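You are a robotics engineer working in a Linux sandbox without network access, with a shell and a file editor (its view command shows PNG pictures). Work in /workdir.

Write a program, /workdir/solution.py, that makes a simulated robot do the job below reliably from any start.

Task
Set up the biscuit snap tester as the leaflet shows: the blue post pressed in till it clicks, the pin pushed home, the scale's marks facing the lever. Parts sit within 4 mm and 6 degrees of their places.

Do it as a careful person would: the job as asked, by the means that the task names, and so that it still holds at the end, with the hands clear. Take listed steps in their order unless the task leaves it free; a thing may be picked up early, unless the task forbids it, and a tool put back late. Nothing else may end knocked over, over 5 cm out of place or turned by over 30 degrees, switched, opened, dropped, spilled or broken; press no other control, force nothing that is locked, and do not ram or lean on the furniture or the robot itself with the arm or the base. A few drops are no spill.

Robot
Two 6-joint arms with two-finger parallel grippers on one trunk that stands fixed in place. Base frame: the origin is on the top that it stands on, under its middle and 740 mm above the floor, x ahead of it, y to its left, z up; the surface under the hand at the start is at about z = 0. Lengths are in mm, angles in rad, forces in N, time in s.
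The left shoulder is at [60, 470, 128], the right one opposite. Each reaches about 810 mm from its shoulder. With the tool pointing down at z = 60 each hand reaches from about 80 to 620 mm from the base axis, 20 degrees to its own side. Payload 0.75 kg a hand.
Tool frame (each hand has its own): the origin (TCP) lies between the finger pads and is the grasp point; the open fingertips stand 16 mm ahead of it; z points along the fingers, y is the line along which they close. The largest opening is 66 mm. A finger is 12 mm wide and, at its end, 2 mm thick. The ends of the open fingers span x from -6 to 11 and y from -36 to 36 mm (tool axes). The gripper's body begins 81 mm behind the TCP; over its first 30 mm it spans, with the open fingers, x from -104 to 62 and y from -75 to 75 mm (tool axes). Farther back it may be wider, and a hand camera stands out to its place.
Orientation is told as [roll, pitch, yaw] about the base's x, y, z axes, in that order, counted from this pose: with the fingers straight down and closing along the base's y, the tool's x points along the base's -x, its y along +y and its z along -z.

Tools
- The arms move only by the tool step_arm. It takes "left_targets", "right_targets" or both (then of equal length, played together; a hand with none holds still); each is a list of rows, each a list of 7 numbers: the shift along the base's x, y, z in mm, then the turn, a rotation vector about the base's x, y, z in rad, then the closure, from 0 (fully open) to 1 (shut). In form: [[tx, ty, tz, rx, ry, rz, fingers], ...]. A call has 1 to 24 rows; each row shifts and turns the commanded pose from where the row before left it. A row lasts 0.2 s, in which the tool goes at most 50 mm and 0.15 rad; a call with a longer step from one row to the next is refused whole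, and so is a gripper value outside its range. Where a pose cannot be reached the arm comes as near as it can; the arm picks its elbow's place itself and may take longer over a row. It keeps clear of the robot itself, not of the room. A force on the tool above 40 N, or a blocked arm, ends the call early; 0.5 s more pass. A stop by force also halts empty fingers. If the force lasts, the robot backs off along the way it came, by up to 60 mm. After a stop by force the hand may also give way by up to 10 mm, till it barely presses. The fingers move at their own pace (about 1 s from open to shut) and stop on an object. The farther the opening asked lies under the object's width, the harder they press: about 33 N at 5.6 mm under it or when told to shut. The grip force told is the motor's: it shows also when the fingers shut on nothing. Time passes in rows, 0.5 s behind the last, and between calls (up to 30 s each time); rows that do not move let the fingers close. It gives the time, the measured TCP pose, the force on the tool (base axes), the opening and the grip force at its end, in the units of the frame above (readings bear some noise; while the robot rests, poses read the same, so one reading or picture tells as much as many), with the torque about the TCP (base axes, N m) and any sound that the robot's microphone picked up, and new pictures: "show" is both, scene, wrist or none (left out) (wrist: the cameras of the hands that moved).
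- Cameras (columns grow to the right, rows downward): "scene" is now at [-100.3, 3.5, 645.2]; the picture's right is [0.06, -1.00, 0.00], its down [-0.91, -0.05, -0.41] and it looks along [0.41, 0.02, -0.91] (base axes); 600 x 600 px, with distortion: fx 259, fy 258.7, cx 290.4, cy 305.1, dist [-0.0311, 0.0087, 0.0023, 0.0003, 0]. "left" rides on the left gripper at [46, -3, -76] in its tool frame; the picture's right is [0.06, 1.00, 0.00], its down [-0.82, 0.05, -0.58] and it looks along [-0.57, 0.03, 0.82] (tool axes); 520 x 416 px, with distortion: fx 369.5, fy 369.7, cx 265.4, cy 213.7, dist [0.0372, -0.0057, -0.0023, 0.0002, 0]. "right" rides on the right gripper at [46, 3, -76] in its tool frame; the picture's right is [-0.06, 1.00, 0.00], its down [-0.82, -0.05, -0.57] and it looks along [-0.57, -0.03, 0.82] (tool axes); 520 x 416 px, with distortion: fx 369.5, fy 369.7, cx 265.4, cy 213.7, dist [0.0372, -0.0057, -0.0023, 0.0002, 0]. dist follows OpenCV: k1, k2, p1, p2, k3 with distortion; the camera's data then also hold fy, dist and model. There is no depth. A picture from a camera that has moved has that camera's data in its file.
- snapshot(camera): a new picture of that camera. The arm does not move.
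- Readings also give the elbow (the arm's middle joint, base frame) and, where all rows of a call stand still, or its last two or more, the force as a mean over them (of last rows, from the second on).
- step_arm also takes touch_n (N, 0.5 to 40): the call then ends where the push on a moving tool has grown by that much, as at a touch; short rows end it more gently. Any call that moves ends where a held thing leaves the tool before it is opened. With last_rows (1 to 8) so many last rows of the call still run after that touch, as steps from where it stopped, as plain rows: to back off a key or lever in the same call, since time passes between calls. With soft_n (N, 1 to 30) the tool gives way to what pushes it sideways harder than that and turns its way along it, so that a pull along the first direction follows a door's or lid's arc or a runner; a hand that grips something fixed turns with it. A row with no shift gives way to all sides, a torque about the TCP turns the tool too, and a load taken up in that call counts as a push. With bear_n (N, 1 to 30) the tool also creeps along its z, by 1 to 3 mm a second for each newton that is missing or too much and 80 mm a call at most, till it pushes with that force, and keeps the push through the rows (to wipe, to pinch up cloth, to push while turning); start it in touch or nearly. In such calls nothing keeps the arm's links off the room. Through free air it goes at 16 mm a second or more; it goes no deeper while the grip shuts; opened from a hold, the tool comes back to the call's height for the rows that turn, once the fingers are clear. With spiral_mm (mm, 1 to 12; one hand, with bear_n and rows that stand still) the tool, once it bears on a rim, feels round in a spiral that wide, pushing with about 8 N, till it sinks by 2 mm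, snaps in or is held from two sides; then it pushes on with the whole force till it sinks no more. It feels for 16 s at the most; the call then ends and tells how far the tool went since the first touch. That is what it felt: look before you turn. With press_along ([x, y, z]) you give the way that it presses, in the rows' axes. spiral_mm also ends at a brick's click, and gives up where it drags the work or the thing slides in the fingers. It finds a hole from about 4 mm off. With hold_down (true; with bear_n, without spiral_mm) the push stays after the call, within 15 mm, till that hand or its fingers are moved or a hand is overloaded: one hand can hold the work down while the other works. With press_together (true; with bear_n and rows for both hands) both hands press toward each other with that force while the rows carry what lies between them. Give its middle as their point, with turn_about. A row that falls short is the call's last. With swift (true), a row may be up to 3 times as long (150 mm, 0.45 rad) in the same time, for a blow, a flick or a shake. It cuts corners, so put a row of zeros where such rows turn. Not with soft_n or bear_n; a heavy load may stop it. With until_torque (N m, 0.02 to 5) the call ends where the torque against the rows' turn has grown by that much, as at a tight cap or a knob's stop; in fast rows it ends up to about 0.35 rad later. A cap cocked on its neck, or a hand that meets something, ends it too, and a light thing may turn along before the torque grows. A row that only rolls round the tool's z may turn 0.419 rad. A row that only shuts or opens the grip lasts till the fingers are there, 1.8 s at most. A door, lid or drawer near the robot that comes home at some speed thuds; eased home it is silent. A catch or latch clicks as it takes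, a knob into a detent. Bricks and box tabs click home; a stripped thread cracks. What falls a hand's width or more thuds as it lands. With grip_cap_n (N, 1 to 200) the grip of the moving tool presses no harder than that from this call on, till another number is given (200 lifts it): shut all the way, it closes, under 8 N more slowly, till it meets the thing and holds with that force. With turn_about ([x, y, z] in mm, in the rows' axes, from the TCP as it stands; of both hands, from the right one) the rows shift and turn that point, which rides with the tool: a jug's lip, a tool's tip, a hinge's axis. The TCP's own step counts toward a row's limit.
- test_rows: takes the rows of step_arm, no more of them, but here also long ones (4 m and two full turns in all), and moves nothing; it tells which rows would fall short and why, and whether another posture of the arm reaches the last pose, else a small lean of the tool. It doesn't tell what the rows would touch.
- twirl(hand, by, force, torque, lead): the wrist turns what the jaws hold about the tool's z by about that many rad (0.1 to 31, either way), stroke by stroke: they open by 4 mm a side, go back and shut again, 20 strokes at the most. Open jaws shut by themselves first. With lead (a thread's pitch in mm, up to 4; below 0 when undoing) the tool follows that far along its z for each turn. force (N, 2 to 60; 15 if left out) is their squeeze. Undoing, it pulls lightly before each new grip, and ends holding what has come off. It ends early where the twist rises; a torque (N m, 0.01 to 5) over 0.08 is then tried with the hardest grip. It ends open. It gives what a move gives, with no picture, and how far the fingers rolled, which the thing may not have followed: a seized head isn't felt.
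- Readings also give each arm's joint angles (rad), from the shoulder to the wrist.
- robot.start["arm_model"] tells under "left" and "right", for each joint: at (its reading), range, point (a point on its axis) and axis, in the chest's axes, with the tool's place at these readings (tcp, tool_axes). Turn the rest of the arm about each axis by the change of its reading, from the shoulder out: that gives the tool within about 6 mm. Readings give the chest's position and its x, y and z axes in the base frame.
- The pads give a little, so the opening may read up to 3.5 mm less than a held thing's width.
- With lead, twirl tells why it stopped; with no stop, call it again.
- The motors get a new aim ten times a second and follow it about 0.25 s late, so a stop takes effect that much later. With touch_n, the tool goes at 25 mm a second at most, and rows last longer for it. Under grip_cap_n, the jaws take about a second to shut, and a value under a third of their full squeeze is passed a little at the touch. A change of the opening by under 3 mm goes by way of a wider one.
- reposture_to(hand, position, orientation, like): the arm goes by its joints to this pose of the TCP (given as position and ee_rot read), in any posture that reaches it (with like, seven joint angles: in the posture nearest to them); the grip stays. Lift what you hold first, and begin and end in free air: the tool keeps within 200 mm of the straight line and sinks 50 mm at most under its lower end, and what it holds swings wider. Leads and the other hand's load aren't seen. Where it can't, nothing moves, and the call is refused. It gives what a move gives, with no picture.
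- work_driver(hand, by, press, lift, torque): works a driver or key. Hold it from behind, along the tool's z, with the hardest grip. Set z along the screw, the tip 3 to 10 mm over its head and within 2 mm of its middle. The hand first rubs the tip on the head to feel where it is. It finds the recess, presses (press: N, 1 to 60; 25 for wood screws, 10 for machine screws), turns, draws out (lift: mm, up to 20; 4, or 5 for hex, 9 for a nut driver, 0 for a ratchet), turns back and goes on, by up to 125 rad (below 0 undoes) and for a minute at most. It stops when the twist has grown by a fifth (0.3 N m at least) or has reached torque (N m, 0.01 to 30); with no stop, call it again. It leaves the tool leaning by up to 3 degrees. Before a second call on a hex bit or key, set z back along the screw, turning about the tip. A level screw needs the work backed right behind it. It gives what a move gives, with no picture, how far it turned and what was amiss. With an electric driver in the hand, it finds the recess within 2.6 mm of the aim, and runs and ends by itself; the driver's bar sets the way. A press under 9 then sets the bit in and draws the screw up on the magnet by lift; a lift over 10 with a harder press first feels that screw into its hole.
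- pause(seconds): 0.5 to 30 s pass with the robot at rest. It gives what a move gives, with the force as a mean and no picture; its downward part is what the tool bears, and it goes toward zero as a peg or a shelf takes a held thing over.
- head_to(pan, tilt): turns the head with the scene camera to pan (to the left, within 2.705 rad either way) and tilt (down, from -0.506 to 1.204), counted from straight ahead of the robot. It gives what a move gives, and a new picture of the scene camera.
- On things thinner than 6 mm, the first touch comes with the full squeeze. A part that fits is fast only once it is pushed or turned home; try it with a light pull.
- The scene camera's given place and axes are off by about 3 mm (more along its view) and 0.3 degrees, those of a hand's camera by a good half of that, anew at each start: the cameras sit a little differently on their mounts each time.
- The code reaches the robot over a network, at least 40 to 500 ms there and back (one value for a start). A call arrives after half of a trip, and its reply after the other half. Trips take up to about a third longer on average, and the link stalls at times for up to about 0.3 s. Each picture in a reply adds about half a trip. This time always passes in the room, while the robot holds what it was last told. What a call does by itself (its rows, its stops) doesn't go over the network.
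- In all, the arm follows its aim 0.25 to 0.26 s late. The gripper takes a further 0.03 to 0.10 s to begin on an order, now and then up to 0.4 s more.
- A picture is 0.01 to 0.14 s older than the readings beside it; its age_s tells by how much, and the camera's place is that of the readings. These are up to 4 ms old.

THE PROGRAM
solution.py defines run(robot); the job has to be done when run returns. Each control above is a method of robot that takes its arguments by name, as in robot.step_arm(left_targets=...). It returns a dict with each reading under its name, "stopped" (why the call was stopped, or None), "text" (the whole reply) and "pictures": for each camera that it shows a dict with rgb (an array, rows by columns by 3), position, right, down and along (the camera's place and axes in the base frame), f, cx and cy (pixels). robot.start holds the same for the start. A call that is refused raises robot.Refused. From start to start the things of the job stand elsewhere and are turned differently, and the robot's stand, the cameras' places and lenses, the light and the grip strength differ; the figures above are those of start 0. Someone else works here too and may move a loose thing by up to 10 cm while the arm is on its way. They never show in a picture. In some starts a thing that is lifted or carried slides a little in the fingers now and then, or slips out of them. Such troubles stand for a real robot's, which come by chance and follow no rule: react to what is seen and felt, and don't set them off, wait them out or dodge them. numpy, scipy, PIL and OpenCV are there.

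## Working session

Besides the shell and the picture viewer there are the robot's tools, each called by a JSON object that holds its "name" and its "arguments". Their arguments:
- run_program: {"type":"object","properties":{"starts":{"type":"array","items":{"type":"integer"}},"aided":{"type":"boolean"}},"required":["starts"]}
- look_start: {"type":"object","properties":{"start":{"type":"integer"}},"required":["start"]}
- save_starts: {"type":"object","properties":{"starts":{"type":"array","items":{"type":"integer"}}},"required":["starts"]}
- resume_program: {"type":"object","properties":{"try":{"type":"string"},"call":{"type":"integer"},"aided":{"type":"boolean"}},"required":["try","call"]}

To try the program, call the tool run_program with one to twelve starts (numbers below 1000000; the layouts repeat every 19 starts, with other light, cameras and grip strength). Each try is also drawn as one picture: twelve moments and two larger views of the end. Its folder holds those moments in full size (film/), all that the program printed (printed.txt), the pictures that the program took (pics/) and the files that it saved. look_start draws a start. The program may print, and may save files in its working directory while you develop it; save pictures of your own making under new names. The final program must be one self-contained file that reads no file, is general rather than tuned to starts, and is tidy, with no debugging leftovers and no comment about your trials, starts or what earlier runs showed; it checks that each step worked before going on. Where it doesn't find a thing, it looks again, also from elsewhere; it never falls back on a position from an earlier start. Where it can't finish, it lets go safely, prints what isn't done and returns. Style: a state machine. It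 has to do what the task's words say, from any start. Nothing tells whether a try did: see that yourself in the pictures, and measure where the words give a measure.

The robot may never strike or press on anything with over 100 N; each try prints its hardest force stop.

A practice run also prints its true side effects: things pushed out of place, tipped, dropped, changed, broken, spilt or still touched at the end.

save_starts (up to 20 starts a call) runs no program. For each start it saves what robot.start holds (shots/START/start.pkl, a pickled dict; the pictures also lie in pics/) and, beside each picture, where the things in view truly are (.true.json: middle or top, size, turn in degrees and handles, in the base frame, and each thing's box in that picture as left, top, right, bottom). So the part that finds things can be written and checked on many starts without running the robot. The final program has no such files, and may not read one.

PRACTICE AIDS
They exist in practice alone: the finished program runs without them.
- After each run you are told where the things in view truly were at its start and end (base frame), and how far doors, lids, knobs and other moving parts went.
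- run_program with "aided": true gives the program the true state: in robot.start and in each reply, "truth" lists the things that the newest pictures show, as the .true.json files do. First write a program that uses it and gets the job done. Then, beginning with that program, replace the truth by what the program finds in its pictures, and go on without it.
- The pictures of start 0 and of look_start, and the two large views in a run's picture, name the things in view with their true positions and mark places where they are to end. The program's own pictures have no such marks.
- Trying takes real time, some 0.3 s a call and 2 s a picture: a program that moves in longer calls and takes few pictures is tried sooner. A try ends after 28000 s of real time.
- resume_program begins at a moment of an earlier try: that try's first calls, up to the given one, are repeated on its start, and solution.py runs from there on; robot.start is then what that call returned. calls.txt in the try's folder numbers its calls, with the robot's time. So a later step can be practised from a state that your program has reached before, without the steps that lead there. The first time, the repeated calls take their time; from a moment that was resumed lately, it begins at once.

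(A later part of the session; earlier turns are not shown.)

```bash
cd /workdir && cat src/10_math.py src/15_kinematics.py src/22_parts.py src/40_belief.py src/45_world.py
```

```text
"""Sets up the biscuit snap tester, part by part, in the leaflet's order.

Edge models of the parts are laid onto the camera pictures. One Kalman filter holds where the things are and how far
the arms' readings are off. The state machine at the end (Job) fetches, seats and checks each part.
"""
import re
from contextlib import suppress
from copy import copy
from dataclasses import dataclass
from enum import Enum, auto
from functools import cache
from itertools import product

import cv2
import numpy as np
from scipy.spatial.transform import Rotation

X, Y, Z = np.eye(3)
DEG = np.pi / 180
DOWN = np.diag([-1.0, 1.0, -1.0])


# ---------------------------------------------------------------- poses (4 x 4, mm and rad)

def rot(vector):
    return cv2.Rodrigues(np.array(vector, float))[0]


def rotvec(matrix):
    return Rotation.from_matrix(matrix).as_rotvec()


def pose(position=(0, 0, 0), axes=np.eye(3)):
    T = np.eye(4)
    T[:3, :3], T[:3, 3] = axes, position
    return T


def turn(vector):
    return pose(axes=rot(vector))


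def skew(vector):
    return np.cross(np.eye(3), vector)


def inv(T):
    return np.linalg.inv(T)


def carry(T, points):
    """Points taken from the frame T into its parent frame."""
    return np.asarray(points) @ T[:3, :3].T + T[:3, 3]


def nudge(T, step):
    """T shifted by step[:3] and turned about its own origin by step[3:], in the parent's axes."""
    return pose(T[:3, 3] + step[:3], rot(step[3:]) @ T[:3, :3])


def raised(T, height):
    return pose(height * Z) @ T


def offset(T, origin):
    """The step that nudges origin to T."""
    return np.r_[T[:3, 3] - origin[:3, 3], rotvec(T[:3, :3] @ origin[:3, :3].T)]


def norm(vectors):
    return np.linalg.norm(vectors, axis=-1)


def unit(vectors):
    return vectors / np.maximum(norm(vectors), 1e-9)[..., None]


def ramp(value, low, high):
    return np.clip((value - low) / (high - low), 0, 1)


def spread(shift, angle):
    """Covariance of a pose from its deviations in mm and degrees."""
    return np.diag(np.r_[np.ones(3) * shift, np.ones(3) * angle * DEG] ** 2)


def about(point, cov):
    """Covariance of a pose whose turns go about a point away from its origin."""
    lever = np.eye(6)
    lever[:3, 3:] = skew(point)
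    return lever @ cov @ lever.T


# ---------------------------------------------------------------- arm geometry

class Chain:
    """An arm's six joints: waist, shoulder, elbow, forearm roll, wrist pitch, wrist roll."""

    CRANK, UPPER, FORE, HAND, REACH = 59.5, 300.0, 300.0, 200.0, 595.0
    AXES = (Z, Y, Y, Z, Y, Z)
    LOW = np.array([-2.7, -1.6, 0.57, -2.2, 0.25, -2.9])
    HIGH = np.array([2.7, 1.17, 2.9, 2.2, 2.12, 2.9])
    SPARE = np.array([0.1, 0.03, 0.1, 0.1, 0.06, 0.13])

    def __init__(self, shoulder):
        self.shoulder = np.array(shoulder, float)
        self.links = [pose(shift) for shift in
                      (self.shoulder, 0 * Z, (self.CRANK, 0, self.UPPER), self.FORE * Z, 0 * Z, 0 * Z, self.HAND * Z)]

    def frames(self, q, links):
        """The frame behind each joint, then the tool's."""
        frames = [np.eye(4)]
        for link, axis, angle in zip(links, self.AXES, q):
            frames.append(frames[-1] @ link @ turn(axis * angle))
        return frames[1:] + [frames[-1] @ links[-1]]

    def tool(self, q):
        return self.frames(q, self.links)[-1]

    def wrist(self, T):
        return T[..., :3, 3] - self.HAND * T[..., :3, 2] - self.shoulder

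    def joints(self, T):
        """Joint angles for one tool pose or an array of them."""
        x, y, z = np.moveaxis(self.wrist(T), -1, 0)
        upper, crank = np.hypot(self.CRANK, self.UPPER), np.arctan2(self.CRANK, self.UPPER)
        bend = np.arccos(np.clip((x * x + y * y + z * z - upper ** 2 - self.FORE ** 2) / (2 * upper * self.FORE), -1, 1))
        rise = np.arctan2(np.hypot(x, y), z) - np.arctan2(self.FORE * np.sin(bend), upper + self.FORE * np.cos(bend))
        waist, slope = np.arctan2(y, x), rise + bend
        across = np.stack([-np.sin(waist), np.cos(waist), 0 * waist], -1)
        along = np.stack([np.cos(waist) * np.sin(slope), np.sin(waist) * np.sin(slope), np.cos(slope)], -1)
        M = np.stack([np.cross(across, along), across, along], -2) @ T[..., :3, :3]
        return np.stack([waist, rise - crank, bend + crank, np.arctan2(M[..., 1, 2], M[..., 0, 2]),
                         np.arccos(np.clip(M[..., 2, 2], -1, 1)), np.arctan2(M[..., 2, 1], -M[..., 2, 0])], -1)

    def body_room(self, T):
        """How far the palm is from where the robot would stop it short of the arm's stand, or the forearm short of the mast."""
        q = self.joints(T)
        waist, rise = q[..., 0], q[..., 1] + np.arctan2(self.CRANK, self.UPPER)
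        elbow = self.UPPER * np.stack([np.cos(waist) * np.sin(rise), np.sin(waist) * np.sin(rise), np.cos(rise)], -1)
        forearm = self.shoulder + np.linspace(elbow, self.wrist(T), 5)
        mast = norm(np.cross(forearm - 27 * X, rot(-15 * DEG * Y) @ Z)).min(0) - 95
        return np.minimum(norm(T[..., :3, 3] - 80 * T[..., :3, 2] - self.shoulder + 58 * Z) - 180, mast)

    def strain(self, T):
        """A cost that grows near the ends of the arm's reach and is infinite beyond them."""
        q, reach, body = self.joints(T), norm(self.wrist(T)), self.body_room(T)
        room = np.minimum(q - self.LOW, self.HIGH - q).min(-1)
        cost = 1.5 * ramp(reach, 540, self.REACH) ** 2 + ramp(reach, 260, 180) + ramp(room, 0.2, 0) + 3 * ramp(body, 25, -25)
        return np.where((room > 0) & (body > -25), cost, np.inf)

    def nearest(self, T):
        """Joint angles that come as near to a tool pose as the arm can."""
        wrist = self.wrist(T)
        beyond = unit(wrist) * max(norm(wrist) - self.REACH - 4, 0)
        return np.clip(self.joints(pose(-beyond) @ T), self.LOW - self.SPARE, self.HIGH + self.SPARE)


# ---------------------------------------------------------------- how the parts are held and where they go

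PAD_X, TIP_Z = 3.4, 16.3  # the fingers' middle line and their ends in the tool frame
PADS, TIPS = pose((PAD_X, 0, 8)), pose((PAD_X, 0, TIP_Z))
LEANS = (-45, -35, -25, -15, -5, 5, 12, 19, 26, 33, 39, 45)


@dataclass
class Hold:
    """A way to hold a part: the tool's pose in the part's frame, the width gripped, and how poor a hold it is."""

    T: np.ndarray
    width: float
    cost: float


def holds(width, point, depths, yaws=(0,), back=0.0, cost=0.0, leans=LEANS):
    """Holds whose fingers pass through a point, at every lean; a lean above zero lowers the camera."""
    return [Hold(pose(point, rot(Z * yaw * DEG) @ DOWN) @ pose(back * X, rot(-Y * lean * DEG))
                 @ pose((-PAD_X, 0, depth - TIP_Z)), width, cost + 0.08 * (max(depths) - depth))
            for yaw, lean, depth in product(yaws, leans, depths)]


def rightings(width, heights, depth, yaw=0):
    """Holds for a part that has fallen over."""
    return [hold for z in heights for hold in holds(width, (0, 0, z), (depth,), (yaw,), 0, 1.5, (-90, -45, 45, 90))]


def spins(axis, count):
    return np.array([turn(axis * 2 * np.pi * k / count) for k in range(count)])


@dataclass
class Kind:
    """A kind of part: the turns that leave it the same, and its holds."""

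    twins: np.ndarray
    holds: list


KINDS = {
    "cup": Kind(spins(Z, 2), holds(38, (0, 0, 23), (6, 4), back=14) + rightings(38, (14,), 0)),
    "support": Kind(spins(Z, 2), holds(12, (0, 0, 35), (5,), back=6) + holds(44, (0, 0, 32), (10,), (90,), cost=0.4)
                    + rightings(44, (10, 25), 0.5, 90) + rightings(12, (22,), 6)),
    "guide": Kind(spins(Z, 2), holds(28, (0, 0, 52), (16,)) + holds(16, (0, 0, 40), (12,), (90,), cost=0.2)
                  + rightings(28, (10, 25, 42), 2.5) + rightings(16, (10, 36), 7, 90)),
    "pivot": Kind(spins(Z, 2), holds(32, (0, 0, 52), (16,)) + holds(26, (0, 0, 50), (14,), (90,), cost=0.2)
                  + rightings(32, (10, 25, 45), 7) + rightings(26, (10, 45), 10, 90)),
    "biscuit": Kind(spins(Z, 2), holds(29, (0, 0, 5.5), (9, 3), (90,))),
    "lever": Kind(spins(Z, 1), holds(12, (-14, 0, 0), (11,), (0, 180))),
    "pin": Kind(spins(Y, 36), holds(18, (0, -10, 0), (5,), (90,))),
    "scale": Kind(spins(Z, 1), holds(6, (0, 0, 68), (16,), (0, 180), back=8)
                  + holds(44, (0, 0, 65), (16,), (90, 270), cost=0.4)
                  + rightings(44, (14,), 2, 90) + rightings(44, (14,), 2, 270)),
    "carrier": Kind(spins(Z, 24), holds(8, (0, 0, 38), (14,))),
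    "large": Kind(spins(Z, 24), holds(50, (0, 0, 6), (4.5, 3, 1.5))),
    "medium": Kind(spins(Z, 24), holds(37, (0, 0, 6), (4.5, 3, 1.5))),
    "small": Kind(spins(Z, 24), holds(28, (0, 0, 6), (4.5, 3, 1.5))),
}
WEIGHTS = {"lever": 0.9, "large": 1.0, "medium": 0.5, "small": 0.25}  # N, of the parts that bend an arm
PRESSES = holds(2, (0, 11.4, 87), (0,), (90, 270))  # the shut fingers on a prong of the blue post


@dataclass
class Step:
    """A step of the leaflet: a part, the thing that takes it, its seat there, and its way in from the first touch."""

    part: str
    host: str
    seat: tuple
    depth: float
    marks: tuple = ()  # seated parts to steer by, besides the base
    way: tuple = (0, 0, -1)


STEPS = (
    Step("cup", "base", (0, 0, 8), 12),
    Step("support 1", "base", (0, 31, 8), 12, ("cup",)),
    Step("support 2", "base", (0, -31, 8), 12, ("cup", "support 1")),
    Step("guide", "base", (68, 0, 8), 12, ("support 1", "support 2")),
    Step("pivot", "base", (-115, 0, 8), 12),
    Step("biscuit", "base", (0, 0, 48), 5, ("support 1", "support 2", "guide")),
    Step("lever", "base", (-11.5, 0, 80), 24, ("pivot", "guide", "support 1", "support 2")),
    Step("pin", "pivot", (0, -16, 72), 38, ("pivot", "lever"), (0, 1, 0)),
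    Step("scale", "base", (118, 44, 8), 12, ("guide",)),
    Step("carrier", "lever", (129.5, 0, -3), 12, ("guide", "scale", "lever")),
    Step("large", "carrier", (0, 0, 16), 44, ("guide", "scale", "carrier")),
    Step("medium", "carrier", (0, 0, 28), 32, ("guide", "scale", "large")),
    Step("small", "carrier", (0, 0, 39.8), 20.2, ("guide", "scale", "large", "medium")),
)
SEATS = {step.part: step.seat for step in STEPS}
THINGS = ("base", "leaflet", "holder", "rest", "cup", "scale", "pivot", "guide", "support 1", "support 2",
          "large", "medium", "small", "carrier", "lever", "pin", "biscuit")  # the easiest to find come first


def kind_of(name):
    return name.split()[0]


@cache
def hand_balls(opening):
    """Balls (x, y, z, radius) in the tool frame that cover the fingers, the gripper, its camera and the wrist."""
    balls = [(*(a + (b - a) * share), 0.7 + 5 * share) for finger in fingers(opening).solids
             for b, a in zip(*finger.corners) for share in (0, 0.1, 0.2, 0.35, 0.5, 0.65, 0.8, 1)]
    balls += [(x, y, -88, 17) for x in (-12, 22) for y in range(-60, 61, 20)]
    balls += [(x, y, z, 17) for x in (-89, -68, -45) for y in (-12, 12) for z in (-98, -125)]
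    balls += [(50, y, z, 17) for y in (-10, 10) for z in (-86, -105)]
    return np.array(balls + [(0, 0, z, 38) for z in (-130, -165, -200)])


@cache
def part_balls(kind):
    points = SHAPES[kind].point
    _, first = np.unique(np.round(points / 7), axis=0, return_index=True)
    return np.c_[points[first], np.zeros(len(first))]


def resting(kind, *tilts):
    """The poses in which a part lies on the table when tilted by these rotation vectors (degrees)."""
    poses = [turn(np.array(tilt) * DEG) for tilt in tilts]
    return [pose(-Z * carry(T, SHAPES[kind].point)[:, 2].min()) @ T for T in poses]


RESTS = {
    "cup": resting("cup", 0 * X, 90 * X, 90 * Y),
    "support": resting("support", 0 * X, 90 * X, 90 * Y),
    "guide": resting("guide", 0 * X, 90 * Y, 90 * X),
    "pivot": resting("pivot", 0 * X, 90 * Y, 90 * X),
    "lever": resting("lever", -4.6 * Y),
    "pin": resting("pin", -7.5 * X, 90 * X),
    "scale": resting("scale", 0 * X, 93.6 * X, -93.6 * X),
    "carrier": resting("carrier", 0 * X, 28.6 * X, 116.6 * X),
}
RESTS.update({kind: [np.eye(4)] for kind in SHAPES if kind not in RESTS})


def headings(kind, rest, pitch):
    """A resting pose turned about the vertical in steps of pitch degrees, without repeats."""
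    twins = KINDS[kind].twins if kind in KINDS else spins(Z, 1)
    repeats = ((rest @ twins)[:, 2, :3] @ rest[2, :3] > 0.9999).sum()
    return [turn(Z * angle * DEG) @ rest for angle in np.arange(0, 359 / repeats if repeats < 5 else 1, pitch)]


# ---------------------------------------------------------------- what is known

class Belief:
    """The poses of a tree of named frames, with one joint covariance. The frame None is the robot's base frame."""

    def __init__(self):
        self.parent, self.local, self.drive, self.rows = {}, {}, {}, {}
        self.cov = np.zeros((0, 0))

    def put(self, name, parent, T, cov):
        """Sets a frame anew, forgetting what was known of it."""
        if name not in self.rows:
            self.rows[name] = slice(len(self.cov), len(self.cov) + 6)
            self.cov = np.pad(self.cov, (0, 6))
        rows = self.rows[name]
        self.cov[rows], self.cov[:, rows] = 0, 0
        self.cov[rows, rows] = cov
        self.parent[name], self.local[name], self.drive[name] = parent, T, np.eye(4)

    def pose(self, name, frame=None):
        if frame is not None:
            return inv(self.pose(frame)) @ self.pose(name)
        return np.eye(4) if name is None else self.pose(self.parent[name]) @ self.local[name] @ self.drive[name]

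    def slopes(self, name, frame):
        """How the pose of one frame in another changes with the errors of all frames."""
        H = np.zeros((6, len(self.cov)))
        point, back = self.pose(name)[:3, 3], self.pose(frame)[:3, :3].T
        for node, sign in ((name, 1), (frame, -1)):
            while node is not None:
                above = self.pose(self.parent[node])
                R, arm = back @ above[:3, :3], back @ ((above @ self.local[node])[:3, 3] - point)
                H[:, self.rows[node]] += sign * np.block([[R, skew(arm) @ R], [0 * R, R]])
                node = self.parent[node]
        return H

    def doubt(self, name, frame):
        H = self.slopes(name, frame)
        return H @ self.cov @ H.T

    def loosen(self, name, cov):
        self.cov[self.rows[name], self.rows[name]] += cov

    def fade(self, name, keep, cov):
        """Lets a passing error die away toward zero, with cov as its usual size."""
        rows = self.rows[name]
        self.local[name] = nudge(np.eye(4), keep * offset(self.local[name], np.eye(4)))
        self.cov[rows] *= keep
        self.cov[:, rows] *= keep
        self.loosen(name, (1 - keep ** 2) * cov)

    def attach(self, name, parent):
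        """Lets a frame ride on another from now on."""
        change = np.eye(len(self.cov))
        change[self.rows[name]] = self.slopes(name, parent)
        self.cov = change @ self.cov @ change.T
        self.local[name], self.parent[name] = self.pose(name, parent), parent

    def fuse(self, name, frame, seen, information, pull=0):
        """Takes in a measurement of one frame's pose in another."""
        start, step = dict(self.local), np.zeros(len(self.cov))
        for _ in range(3):
            H = self.slopes(name, frame)
            gain = self.cov @ H.T @ np.linalg.inv(np.eye(6) + information @ H @ self.cov @ H.T)
            step = gain @ (pull + information @ (offset(seen, self.pose(name, frame)) + H @ step))
            self.local = {node: nudge(start[node], step[rows]) for node, rows in self.rows.items()}
        self.cov = self.cov - gain @ information @ H @ self.cov
        self.cov = (self.cov + self.cov.T) / 2


class World(Belief):
    """The belief, with the shapes of the things in it."""

    FLOORS = ("base", "holder", "rest")  # flat things that a part may come to lie on

    def __init__(self):
        super().__init__()
        self.missing, self.clicked = set(THINGS), False
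        for name in ("mast", "head") + THINGS:
            self.put(name, None, pose((300 * X - 1000 * Z) * (name in THINGS)), spread(0, 0))
        self.put("scene", "head", np.eye(4), spread((3, 3, 5), 0.35))
        for cradle, riders in CRADLES.items():
            for name, place in riders.items():
                self.put(name, cradle, pose(place), spread((0.8, 1, 0.5), (0.7, 0.7, 1 if name == "lever" else 6)))
                self.missing.discard(name)

    def hear(self, sounds):
        """The blue post's catch snaps as it takes, and pops as it lets go."""
        for sound in re.findall("snap|click|pop", str(sounds)):
            self.clicked = sound != "pop"

    def known(self, name):
        return name is None or (name not in self.missing and self.known(self.parent[name]))

    def things(self, skip=(), lost=False):
        """The things whose places are known; with lost, also those that may still be where they were last."""
        return [name for name in self.rows if kind_of(name) in SHAPES and name not in skip and (lost or self.known(name))]

    def riders(self, name):
        """The parts that lie on a thing, or on one of those."""
        first = [other for other in THINGS if self.parent[other] == name and other not in self.missing]
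        return first + [rider for other in first for rider in self.riders(other)]

    def laden(self, name, riders):
        """The shape of a thing together with some parts that lie on it."""
        shape = SHAPES[kind_of(name)]
        parts = [(SHAPES[kind_of(other)], self.pose(other, name)[:3, 3]) for other in riders]
        blocks = [block.moved(place, part.colour) for part, place in parts for block in part.solids + part.hollows]
        return Shape(shape.colour, *shape.solids, *shape.hollows, *blocks) if blocks else shape

    def seat(self, step):
        return self.pose(step.host) @ pose(step.seat)

    def middle(self, name):
        return carry(self.pose(name), SHAPES[kind_of(name)].middle)

    def stand(self, name, T, shift, angle):
        """Puts a thing on the table, known to within a shift (mm) and a turn (degrees)."""
        self.put(name, None, T, spread((shift, shift, 0.15), (0.1, 0.1, angle)))
        self.missing.discard(name)

    def lose(self, name):
        """Marks a thing as missing. Lost near its cradle or its seat, it may well lie in there."""
        self.missing.add(name)
        haunts = [(cradle, riders[name]) for cradle, riders in CRADLES.items() if name in riders]
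        for host, place in haunts + [(step.host, step.seat) for step in STEPS if step.part == name]:
            if norm((self.pose(name, host)[:3, 3] - place)[:2]) < 60:
                self.put(name, host, pose(place), spread(1, 1.5))

    def floor(self, point):
        """The height of what a part would lie on at this place."""
        boards = [(SHAPES[name].solids[0], self.pose(name)) for name in self.things() if name in self.FLOORS]
        return max([0] + [board.high[2] for board, T in boards if board.distance(carry(inv(T), (*point[:2], 1))) < 0])

    def room(self, poses, balls, skip=(), enough=40.0):
        """For each pose, the least gap between the balls that ride on it and the things, up to enough."""
        poses = np.asarray(poses)
        points = balls[:, :3] @ np.swapaxes(poses[..., :3, :3], -1, -2) + poses[..., None, :3, 3]
        radii = np.broadcast_to(balls[:, 3], points.shape[:-1])
        gaps = np.full(radii.shape, enough)
        for name in self.things(skip, lost=True):
            shape, local = SHAPES[kind_of(name)], carry(inv(self.pose(name)), points)
            near = np.maximum(shape.low - local, local - shape.high).max(-1) < gaps + radii
            if near.any():
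                gaps[near] = np.minimum(gaps[near], shape.distance(local[near]) - radii[near])
        return gaps.min(-1)


def lowest(poses, balls):
    """For each pose, the height over the table of the balls that ride on it."""
    return (poses[..., 2, :3] @ balls[:, :3].T - balls[:, 3]).min(-1) + poses[..., 2, 3]
```

```bash
cd /workdir && cat src/50_arm.py src/60_plan.py
```

```text
# ---------------------------------------------------------------- moving an arm

class Stopped(Exception):
    """A move ended early."""


def lead(leads, step):
    """Each joint's lead for a step; one that is to stay still is ordered midway between its two leads."""
    return np.where(step > 1e-4, leads[1], np.where(step < -1e-4, leads[0], leads.mean(0)))


def weigh(goal, tolerance):
    """The matrix that turns an offset into shares of the tolerances (mm, degrees) along a goal's axes."""
    return np.kron(np.eye(2), goal[:3, :3].T) / (np.array(tolerance) * (1, 1, 1, DEG, DEG, DEG))[:, None]


class Arm:
    """An arm with its hand and camera. Its joints sag and stick, so each is ordered past its goal by a lead."""

    # The leads (mrad) for turning back and forth: a fixed share, and one for each metre of lever of elbow, wrist and tool.
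    LEADS = np.array([[(-2.4, -12, -6, -1.8, -3, -2.5), (0, -43, 0, 0, 0, 0), (0, -32, -30, 0, 0, 0), (0, -17, 4, -50, -35, 0)],
                      [(2.4, 8, 6, 1.8, 3.5, 2.5), (0, -3, 0, 0, 0, 0), (0, -14, -15, 0, 0, 0), (0, -12, -5, -50, -35, 0)]])
    STIFFNESS = np.array([50, 105, 120, 35, 30, 8]) * 1000  # N mm for each rad beyond it
    JOLT = np.array([0.7, 1.5, 1.5, 1, 1.2, 1]) / 1000  # the error of a small step
    CREEP = 0.12  # the pace of small steps
    SLANT = (1.5, 1.0, 1.0, 3.5, 2.0, 3.5)  # degrees by which a joint's reading may be off
    FLEX = spread(0.5, 0.25)  # what posture and load add to that
    SUBSETS = np.array(list(product((False, True), repeat=6))[1:])

    def __init__(self, robot, world, side):
        self.robot, self.world, self.side, self.camera = robot, world, side, side + " camera"
        self.sign = 1 if side == "left" else -1
        self.chain = Chain((60, 470 * self.sign, 128))
        self.nodes = [f"{side} joint {k}" for k in range(6)] + [side + " palm"]
        doubts = [spread(0.2, 0.1 + axis * slant) for axis, slant in zip(Chain.AXES, self.SLANT)] + [spread(1.5, 0.2)]
        for node, parent, link, cov in zip(self.nodes, [None] + self.nodes, self.chain.links, doubts):
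            world.put(node, parent, link, cov)
        world.loosen(self.nodes[0], spread(5, 0.3))
        world.put(side, self.nodes[-1], np.eye(4), self.FLEX)
        world.put("stand " + side, None, pose(self.chain.shoulder * (1, 1, 0)), spread(0, 0))
        self.aim, self.aim_known = self.read_pose(robot.start), False
        self.q = self.order = self.chain.joints(self.aim)
        self.learnt = np.zeros((2, 6))
        self.closure, self.load, self.calibrated, self.parked = 0.0, None, False, False
        self.take(robot.start)
        mount = inv(self.read_pose(robot.start)) @ camera_pose(robot.start["pictures"][side])
        world.put(self.camera, side, mount, spread(2, 0.2))

    def read_pose(self, reply):
        axes = Rotation.from_euler("xyz", reply[self.side + "_ee_rot"]).as_matrix()
        return pose(reply[self.side + "_position"], axes @ DOWN)

    def read_joints(self, reply):
        """The joint angles that best suit both the read angles and the read pose."""
        T = self.read_pose(reply)
        q = self.chain.joints(T)
        angles = np.delete(reply[self.side + "_joint angles"], 2) * np.where([1, 0, 0, 1, 0, 1], -self.sign, 1)
        J = self.jacobian(T[:3, 3], q) / np.repeat([130, 1.4], 3)[:, None]
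        return q + np.linalg.solve(J.T @ J + np.eye(6), angles - q) if norm(angles - q) < 0.05 else angles

    def take(self, reply):
        q = self.read_joints(reply)
        self.world.fade(self.side, np.exp(-0.01 - 1.5 * norm(q - self.q)), self.FLEX)
        self.q, self.reply, self.width = q, reply, reply[self.side + "_width"]
        self.world.hear(reply.get("heard"))
        for node, axis, angle in zip(self.nodes, Chain.AXES, q):
            self.world.drive[node] = turn(axis * angle)

    @property
    def pose(self):
        return self.world.pose(self.side)

    @property
    def held(self):
        return self.world.pose(self.load, self.side)

    def frames(self, q):
        """Where the joints and the tool truly are at the joint readings q."""
        links = [self.world.local[node] for node in self.nodes]
        return self.chain.frames(q, links[:-1] + [links[-1] @ self.world.local[self.side]])

    def solve(self, goal):
        """The joint readings at which the tool truly is at the goal, or nearest to it."""
        q = self.chain.nearest(goal)
        for _ in range(3):
            q = self.chain.nearest(goal @ inv(self.frames(q)[-1]) @ self.chain.tool(q))
        return q

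    def jacobian(self, point, q=None):
        axes = [(T[:3, :3] @ axis, T[:3, 3]) for T, axis in zip(self.frames(self.q if q is None else q), Chain.AXES)]
        return np.array([np.r_[np.cross(axis, point - origin), axis] for axis, origin in axes]).T

    def balls(self):
        """Balls in the tool frame that cover the hand and its load."""
        balls = hand_balls(round(self.width))
        if self.load:
            extra = part_balls(kind_of(self.load))
            balls = np.r_[balls, np.c_[carry(self.held, extra[:, :3]), extra[:, 3]]]
        return balls

    def rows(self, orders, pace):
        """Joint orders as rows of tool steps, rounded as the robot takes them, and the aim that they end in."""
        rows, aim = [], self.aim
        for start, end in zip([self.order] + orders, orders):
            tools = [self.chain.tool(q) for q in np.linspace(start, end, 9)]
            steps = np.array([offset(b, a) for a, b in zip(tools, tools[1:])])
            count = int(8 * max(norm(steps[:, :3]).max() / 42, norm(steps[:, 3:]).max() / 0.135) / pace) + 1
            for q in np.linspace(start, end, count + 1)[1:]:
                step = offset(self.chain.tool(q), aim)
                step = np.r_[step[:3].round(1), step[3:].round(4)]
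                rows.append([*step.tolist(), self.closure])
                aim = nudge(aim, step)
        return rows, aim

    def reaches(self, tool):
        """Whether the robot lets the hand come down to a pose near its own body."""
        if self.chain.body_room(tool) > 40:
            return True
        rows, _ = self.rows([self.solve(raised(tool, height)) for height in (150, 50, -5)], pace=3)
        return "fall short" not in self.robot.test_rows(**{self.side + "_targets": rows})["text"]

    def send(self, orders, pace=1.0, rest=2, **options):
        rows, self.aim = self.rows(orders, pace)
        rows += [[0.0] * 6 + [self.closure]] * rest
        self.order = [self.order, *orders][-1]
        for first in range(0, len(rows), 24):
            self.take(self.robot.step_arm(**{self.side + "_targets": rows[first:first + 24]}, **options))
            if self.reply["stopped"]:
                self.order, self.aim, self.aim_known = self.q, self.chain.tool(self.q), False
                raise Stopped
            if "out of reach" in self.reply["text"] or (first + 24 >= len(rows) and np.abs(self.order - self.q).max() > 0.25):
                self.aim_at(self.q)
                raise Stopped

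    def aim_at(self, q):
        """Orders joint angles near the present ones by their pose, so that the arm's aim is known exactly."""
        self.order, self.aim = q, self.chain.tool(q)
        with suppress(self.robot.Refused):
            self.take(self.robot.reposture_to(
                hand=self.side, position=self.aim[:3, 3].tolist(), like=list(self.reply[self.side + "_joint angles"]),
                orientation=Rotation.from_matrix(self.aim[:3, :3] @ DOWN).as_euler("xyz").tolist()))
            self.aim_known = True

    def leads(self, q):
        """How far the order must be off the readings q for each joint to turn back, and to turn forth."""
        frames = self.frames(q)
        levers = [-self.jacobian(frames[k][:3, 3], q)[2] for k in (2, 3, 6)]
        usual = (self.LEADS * np.r_[np.ones((1, 6)), np.array(levers) / 1000]).sum(1) / 1000
        return usual + self.learnt - WEIGHTS.get(self.load, 0) * levers[2] / self.STIFFNESS

    def follow(self, path, pace=1.0):
        """Goes through joint readings."""
        path, self.parked = [self.q] + list(path), False
        orders = []
        for start, end in zip(path, path[1:]):
            ahead = start + lead(self.leads(start), end - start)
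            if np.abs(ahead - (orders[-1] if orders else self.order)).max() > 0.004:
                orders.append(ahead)
            orders.append(end + lead(self.leads(end), end - start))
        self.send(orders, pace)

    def learn(self, wanted, moved):
        """After a small step in free air, what is left between order and reading renews the leads."""
        misses = np.clip(self.order - self.q - self.leads(self.q), -0.02, 0.02)
        for side, way in enumerate((-1, 1)):
            went = moved * way > np.where(wanted * way > 1e-4, 0.001, 0.004)
            self.learnt[side] += 0.3 * misses[side] * (went | (misses[side] * way > 0))
        self.learnt = np.clip(self.learnt, -0.02, 0.02)

    def glide(self, *goals, pace=1.0):
        """Takes the tool through poses along straight lines."""
        path = []
        for start, goal in zip((self.pose,) + goals, goals):
            step = offset(goal, start)
            count = int(norm(step[:3]) / 40) + 1
            path += [self.solve(nudge(start, step * (k + 1) / count)) for k in range(count)]
        self.follow(path, pace)

    def give(self, point, force):
        """How much farther the joints must be ordered to lean on a point with a force."""
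        return self.jacobian(point)[:3].T @ force / self.STIFFNESS

    def press(self, tip, goal, force=0 * Z):
        """Takes a frame that rides on the tool slowly to a goal, and leans on it there with a force."""
        self.follow([self.solve(goal @ inv(tip)) + self.give(goal[:3, 3], force)], self.CREEP)

    def stride(self, tip, goal, tolerance, force=0 * Z):
        """Takes one small step that brings a frame on the tool nearer to a goal, and returns the step that was meant.

        A joint is left still where the others can do its work within the tolerances (mm, degrees) along the goal's axes.
        """
        T, weights, leads, options = self.pose @ tip, weigh(goal, tolerance), self.leads(self.q), []
        error, J = weights @ offset(goal, T), weights @ self.jacobian(T[:3, 3])
        for used in self.SUBSETS:
            step = np.zeros(6)
            step[used] = np.linalg.solve(J[:, used].T @ J[:, used] + 30 * np.eye(used.sum()), J[:, used].T @ error)
            step = used * (np.clip(self.q + step, Chain.LOW - Chain.SPARE, Chain.HIGH + Chain.SPARE) - self.q)
            jolt = used * np.hypot(self.JOLT, 0.08 * (self.q + lead(leads, step) - self.order))
            options.append((norm(error - J @ step) ** 2 + 0.5 * ((J * jolt) ** 2).sum(), step))
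        step = min(options, key=lambda option: option[0])[1]
        self.follow([self.q + step + (step != 0) * self.give(T[:3, 3], force)], self.CREEP)
        return step

    def trim(self, tip, goal, tolerance, tries=6):
        """Whether a frame on the tool comes to a goal in free air, within tolerances."""
        for left in range(tries, -1, -1):
            there = np.abs(weigh(goal, tolerance) @ offset(goal, self.pose @ tip)).max() < 1
            if there or not left:
                return there
            start = self.q
            wanted = self.stride(tip, goal, tolerance)
            self.learn(wanted, self.q - start)

    def open(self, width):
        self.closure = float(np.clip(1 - width / 66, 0, 1))
        self.send([], rest=3)

    def shut(self, force):
        self.closure = 1.0
        self.send([], rest=4, grip_cap_n=force)

    def ease(self, force=0 * Z):
        """Takes all strain but this force off the joints."""
        self.send([self.q + self.leads(self.q).mean(0) + self.give(self.pose[:3, 3], force)], rest=0)

    def gaps(self, path, skip):
        """For joint readings along a path, how near the arm, the hand and its load come to anything."""
        frames = np.array([self.frames(q) for q in path])
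        forearm = np.array([(0, 0, z, 35) for z in range(-240, 0, 60)])
        return np.min([self.world.room(frames[:, -1], self.balls(), skip), lowest(frames[:, -1], self.balls()),
                       self.world.room(frames[:, 3], forearm, skip), self.chain.body_room(frames[:, -1])], 0)

    def travel(self, goal, margin=24):
        """Goes to a pose in free air: up, across and down. A load goes no higher than the things on the way ask for."""
        least = 30 if self.load or norm(offset(goal, self.pose)[:2]) < 120 else 130
        skip, balls, best = [self.load, "stand " + self.side], self.balls(), None
        for pull, height in sorted(product((0, 70, 150), range(least, 300, 25)), key=sum):
            ends = [pose(max(height - lowest(T, balls), 0) * Z) @ T for T in (self.pose, goal)]
            inward = [unit(self.chain.wrist(T) * (1, 1, 0)) * np.clip(norm(self.chain.wrist(T)[:2]) - 230, 0, pull)
                      for T in ends]
            corners = [self.q] + [self.solve(pose(-way) @ T) for T, way in zip(ends, inward)] + [self.solve(goal)]
            path = np.concatenate([np.linspace(a, b, int(np.abs(b - a).max() / 0.06) + 2)
                                   for a, b in zip(corners, corners[1:])])
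            gaps = self.gaps(path, skip)
            gone = np.cumsum(np.r_[0, norm(np.diff([self.chain.tool(q)[:3, 3] for q in path], axis=0))])
            asked = np.minimum(margin, np.minimum(gaps[0] + 0.25 * gone, gaps[-1] + 0.25 * (gone[-1] - gone)) - 4)
            if best is None or (gaps - asked).min() > best[0] + 1:
                best = (gaps - asked).min(), corners
            if best[0] >= -1:
                break
        corners = best[1]
        self.follow([b for a, b, c in zip(corners, corners[1:], corners[2:]) if min(norm(b - a), norm(c - b)) > 0.02]
                    + corners[-1:])
        if not self.aim_known:
            self.aim_at(self.order)

    def park(self):
        if not self.parked:
            self.aim_known = False
            self.travel(pose((280, 490 * self.sign, 250), DOWN))
            self.parked = True


# ---------------------------------------------------------------- which hand, which hold, which way

@dataclass
class Move:
    """One pick and place. The part goes to its seat, or to a spot on the table if it needs another hand or hold."""

    arm: object
    hold: Hold
    spot: np.ndarray
    cost: float


class Planner:
    RELAY = 3.0  # what setting a part down on the way costs

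    def __init__(self, world, arms):
        self.world, self.arms, self.shunned = world, arms, []

    def shun(self, arm, tool):
        """Makes tool poses like one that has failed dearer."""
        self.shunned.append((self.arms.index(arm), tool))

    def costs(self, part, places, choices, step=None, around=True):
        """What it costs to hold a part at some places, or to do a step there, by place, arm, twin and hold."""
        twins = KINDS[kind_of(part)].twins
        tools = np.asarray(places)[:, None, None] @ twins[:, None] @ np.array([hold.T for hold in choices])
        lean = np.arctan2(-tools[..., 2, 0], -tools[..., 2, 2]) / DEG
        cost = (lean / 45) ** 2 + 8 * tools[..., 2, 1] ** 2 + np.where(tools[..., 2, 2] < -0.6, 0, np.inf)
        hover = 30 * Z
        if step:
            cost += 2 * ramp(lean, 10, 45) ** 2 + 8 * ramp(lean, 0, -45) ** 1.5
            hover = places[0][:3, :3] @ step.way * -(step.depth + 10)
        cost = np.stack([cost + np.maximum(arm.chain.strain(tools), arm.chain.strain(pose(hover) @ tools))
                         for arm in self.arms], 1)
        for a, tool in self.shunned:
            cost[:, a] += 2 * np.exp(-(((tools - tool) / (0.2, 0.2, 0.2, 30)) ** 2).sum((-1, -2)))
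        for k, hold in enumerate(choices):
            balls, fit = hand_balls(hold.width + 4), np.isfinite(cost[..., k]).any(1)
            poses, crowding = tools[:, :, k][fit], np.zeros(fit.shape)
            body = balls[balls[:, 3] > 10]
            tips, rest = np.where(lowest(poses, balls) > 1.2, 10.0, 0), lowest(poses, body)
            if around:
                tips = np.minimum(tips, self.world.room(poses, balls, [part], 10.0))
                rest = np.minimum(rest, self.world.room(poses, body, [part], 20.0))
            crowding[fit] = np.where((tips > 0.5) & (rest > 3), 2 * ramp(tips, 10, 0) ** 2 + 2 * ramp(rest, 20, 3) ** 2, np.inf)
            if step:
                crowding[fit] += 5 * ramp(self.outlook(pose(hover) @ poses, hold, step), 450, 50) ** 2
            cost[..., k] += crowding[:, None]
        return cost

    def outlook(self, tools, hold, step):
        """About how many pixels of edges to steer a step by the camera has in view from these tool poses."""
        world, arm = self.world, self.arms[0]
        marks = np.concatenate([carry(world.pose(name), part_balls(kind_of(name))[:, :3]) for name in ("base", *step.marks)])
        mount, points = world.pose(arm.camera, arm.side), (marks - tools[:, None, :3, 3]) @ tools[:, :3, :3]
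        rays = carry(inv(mount), points)
        shown = (np.abs(rays[..., :2]) < (0.66, 0.52) * rays[..., 2:]).all(-1)
        for screen, back in ((fingers(hold.width), np.eye(4)), (SHAPES[kind_of(step.part)], hold.T)):
            shown[shown] = ~screen.hides(carry(back, mount[:3, 3]), carry(back, points[shown]), 1)
        return (1500 * shown / norm(rays)).sum(-1)

    def spots(self, part):
        """Free places on the table where the part can stand, with a cost for tight ones."""
        kind = kind_of(part)
        fallen = kind not in ("pin", "carrier") and self.world.pose(part)[2, 2] < 0.7
        places = np.array([pose((x, y, 0)) @ T for rest in RESTS[kind][:None if fallen else 1]
                           for T in headings(kind, rest, 30 if fallen else 20)
                           for x, y in product(range(70, 460, 35), range(-350, 351, 35))])
        gaps = self.world.room(places, part_balls(kind), [part], 45.0)
        return places[gaps > 22], ramp(gaps[gaps > 22], 45, 22)

    def parking(self, part, arm, hold):
        """The best spot for setting down a held part, or None."""
        spots, tight = self.spots(part)
        costs = self.costs(part, spots, [hold], around=False)[:, self.arms.index(arm)].min((1, 2))
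        costs += tight + norm(spots[:, :3, 3] - self.world.middle(part)) / 300
        return next((spot for spot in spots[np.argsort(costs)[:200]]
                     if self.costs(part, [spot], [hold])[0, self.arms.index(arm)].min() < 5), None)

    def plan(self, step, arm=None):
        """The next move that brings a part toward its seat, or None."""
        for _ in range(25):
            move = self.cheapest(step, arm)
            if move is None or move.arm.reaches(self.world.pose(step.part) @ move.hold.T):
                return move
            self.shun(move.arm, self.world.pose(step.part) @ move.hold.T)
        return None

    def cheapest(self, step, arm):
        kind = KINDS[kind_of(step.part)]
        extra = np.array([hold.cost for hold in kind.holds])
        picks = self.costs(step.part, [self.world.pose(step.part)], kind.holds)[0] + extra
        if arm:
            picks += np.array([0 if other is arm else 1 for other in self.arms])[:, None, None]
        onward = self.costs(step.part, [self.world.seat(step)], kind.holds, step)[0].min(1)
        stops = np.full(onward.shape, -1)
        if (picks + onward[:, None]).min() > self.RELAY + 1:
            spots, tight = self.spots(step.part)
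            onward, stops = self.relays(step.part, picks.min(1), onward, spots, tight)
        total = picks + onward[:, None]
        a, twin, k = np.unravel_index(total.argmin(), total.shape)
        if np.isinf(total.min()):
            return None
        hold = Hold(kind.twins[twin] @ kind.holds[k].T, kind.holds[k].width, 0)
        return Move(self.arms[a], hold, spots[stops[a, k]] if stops[a, k] >= 0 else None, total.min())

    def relays(self, part, picks, direct, spots, tight):
        """For each arm and hold, the cost of the way on with up to two stops, and the spot of the first stop."""
        choices = KINDS[kind_of(part)].holds
        extra = np.array([hold.cost for hold in choices])
        there, checked = self.costs(part, spots, choices, around=False).min(2), set()
        while True:
            onward, stops, tables = direct, np.full(direct.shape, -1), []
            for _ in range(2):
                afresh = (there + onward + extra).reshape(len(spots), -1)
                through = there + (afresh.min(1) + tight + self.RELAY)[:, None, None]
                tables.append((stops.ravel(), afresh.argmin(1)))
                stops = np.where(through.min(0) < direct, through.argmin(0), -1)
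                onward = np.minimum(through.min(0), direct)
            first = stops.ravel()[(picks + onward).argmin()]
            later, best = tables[1]
            unchecked = list({first, later[best[first]]} - checked - {-1}) if first >= 0 else []
            if not unchecked:
                return onward, stops
            there[unchecked] = self.costs(part, spots[unchecked], choices).min(2)
            checked.update(unchecked)
```

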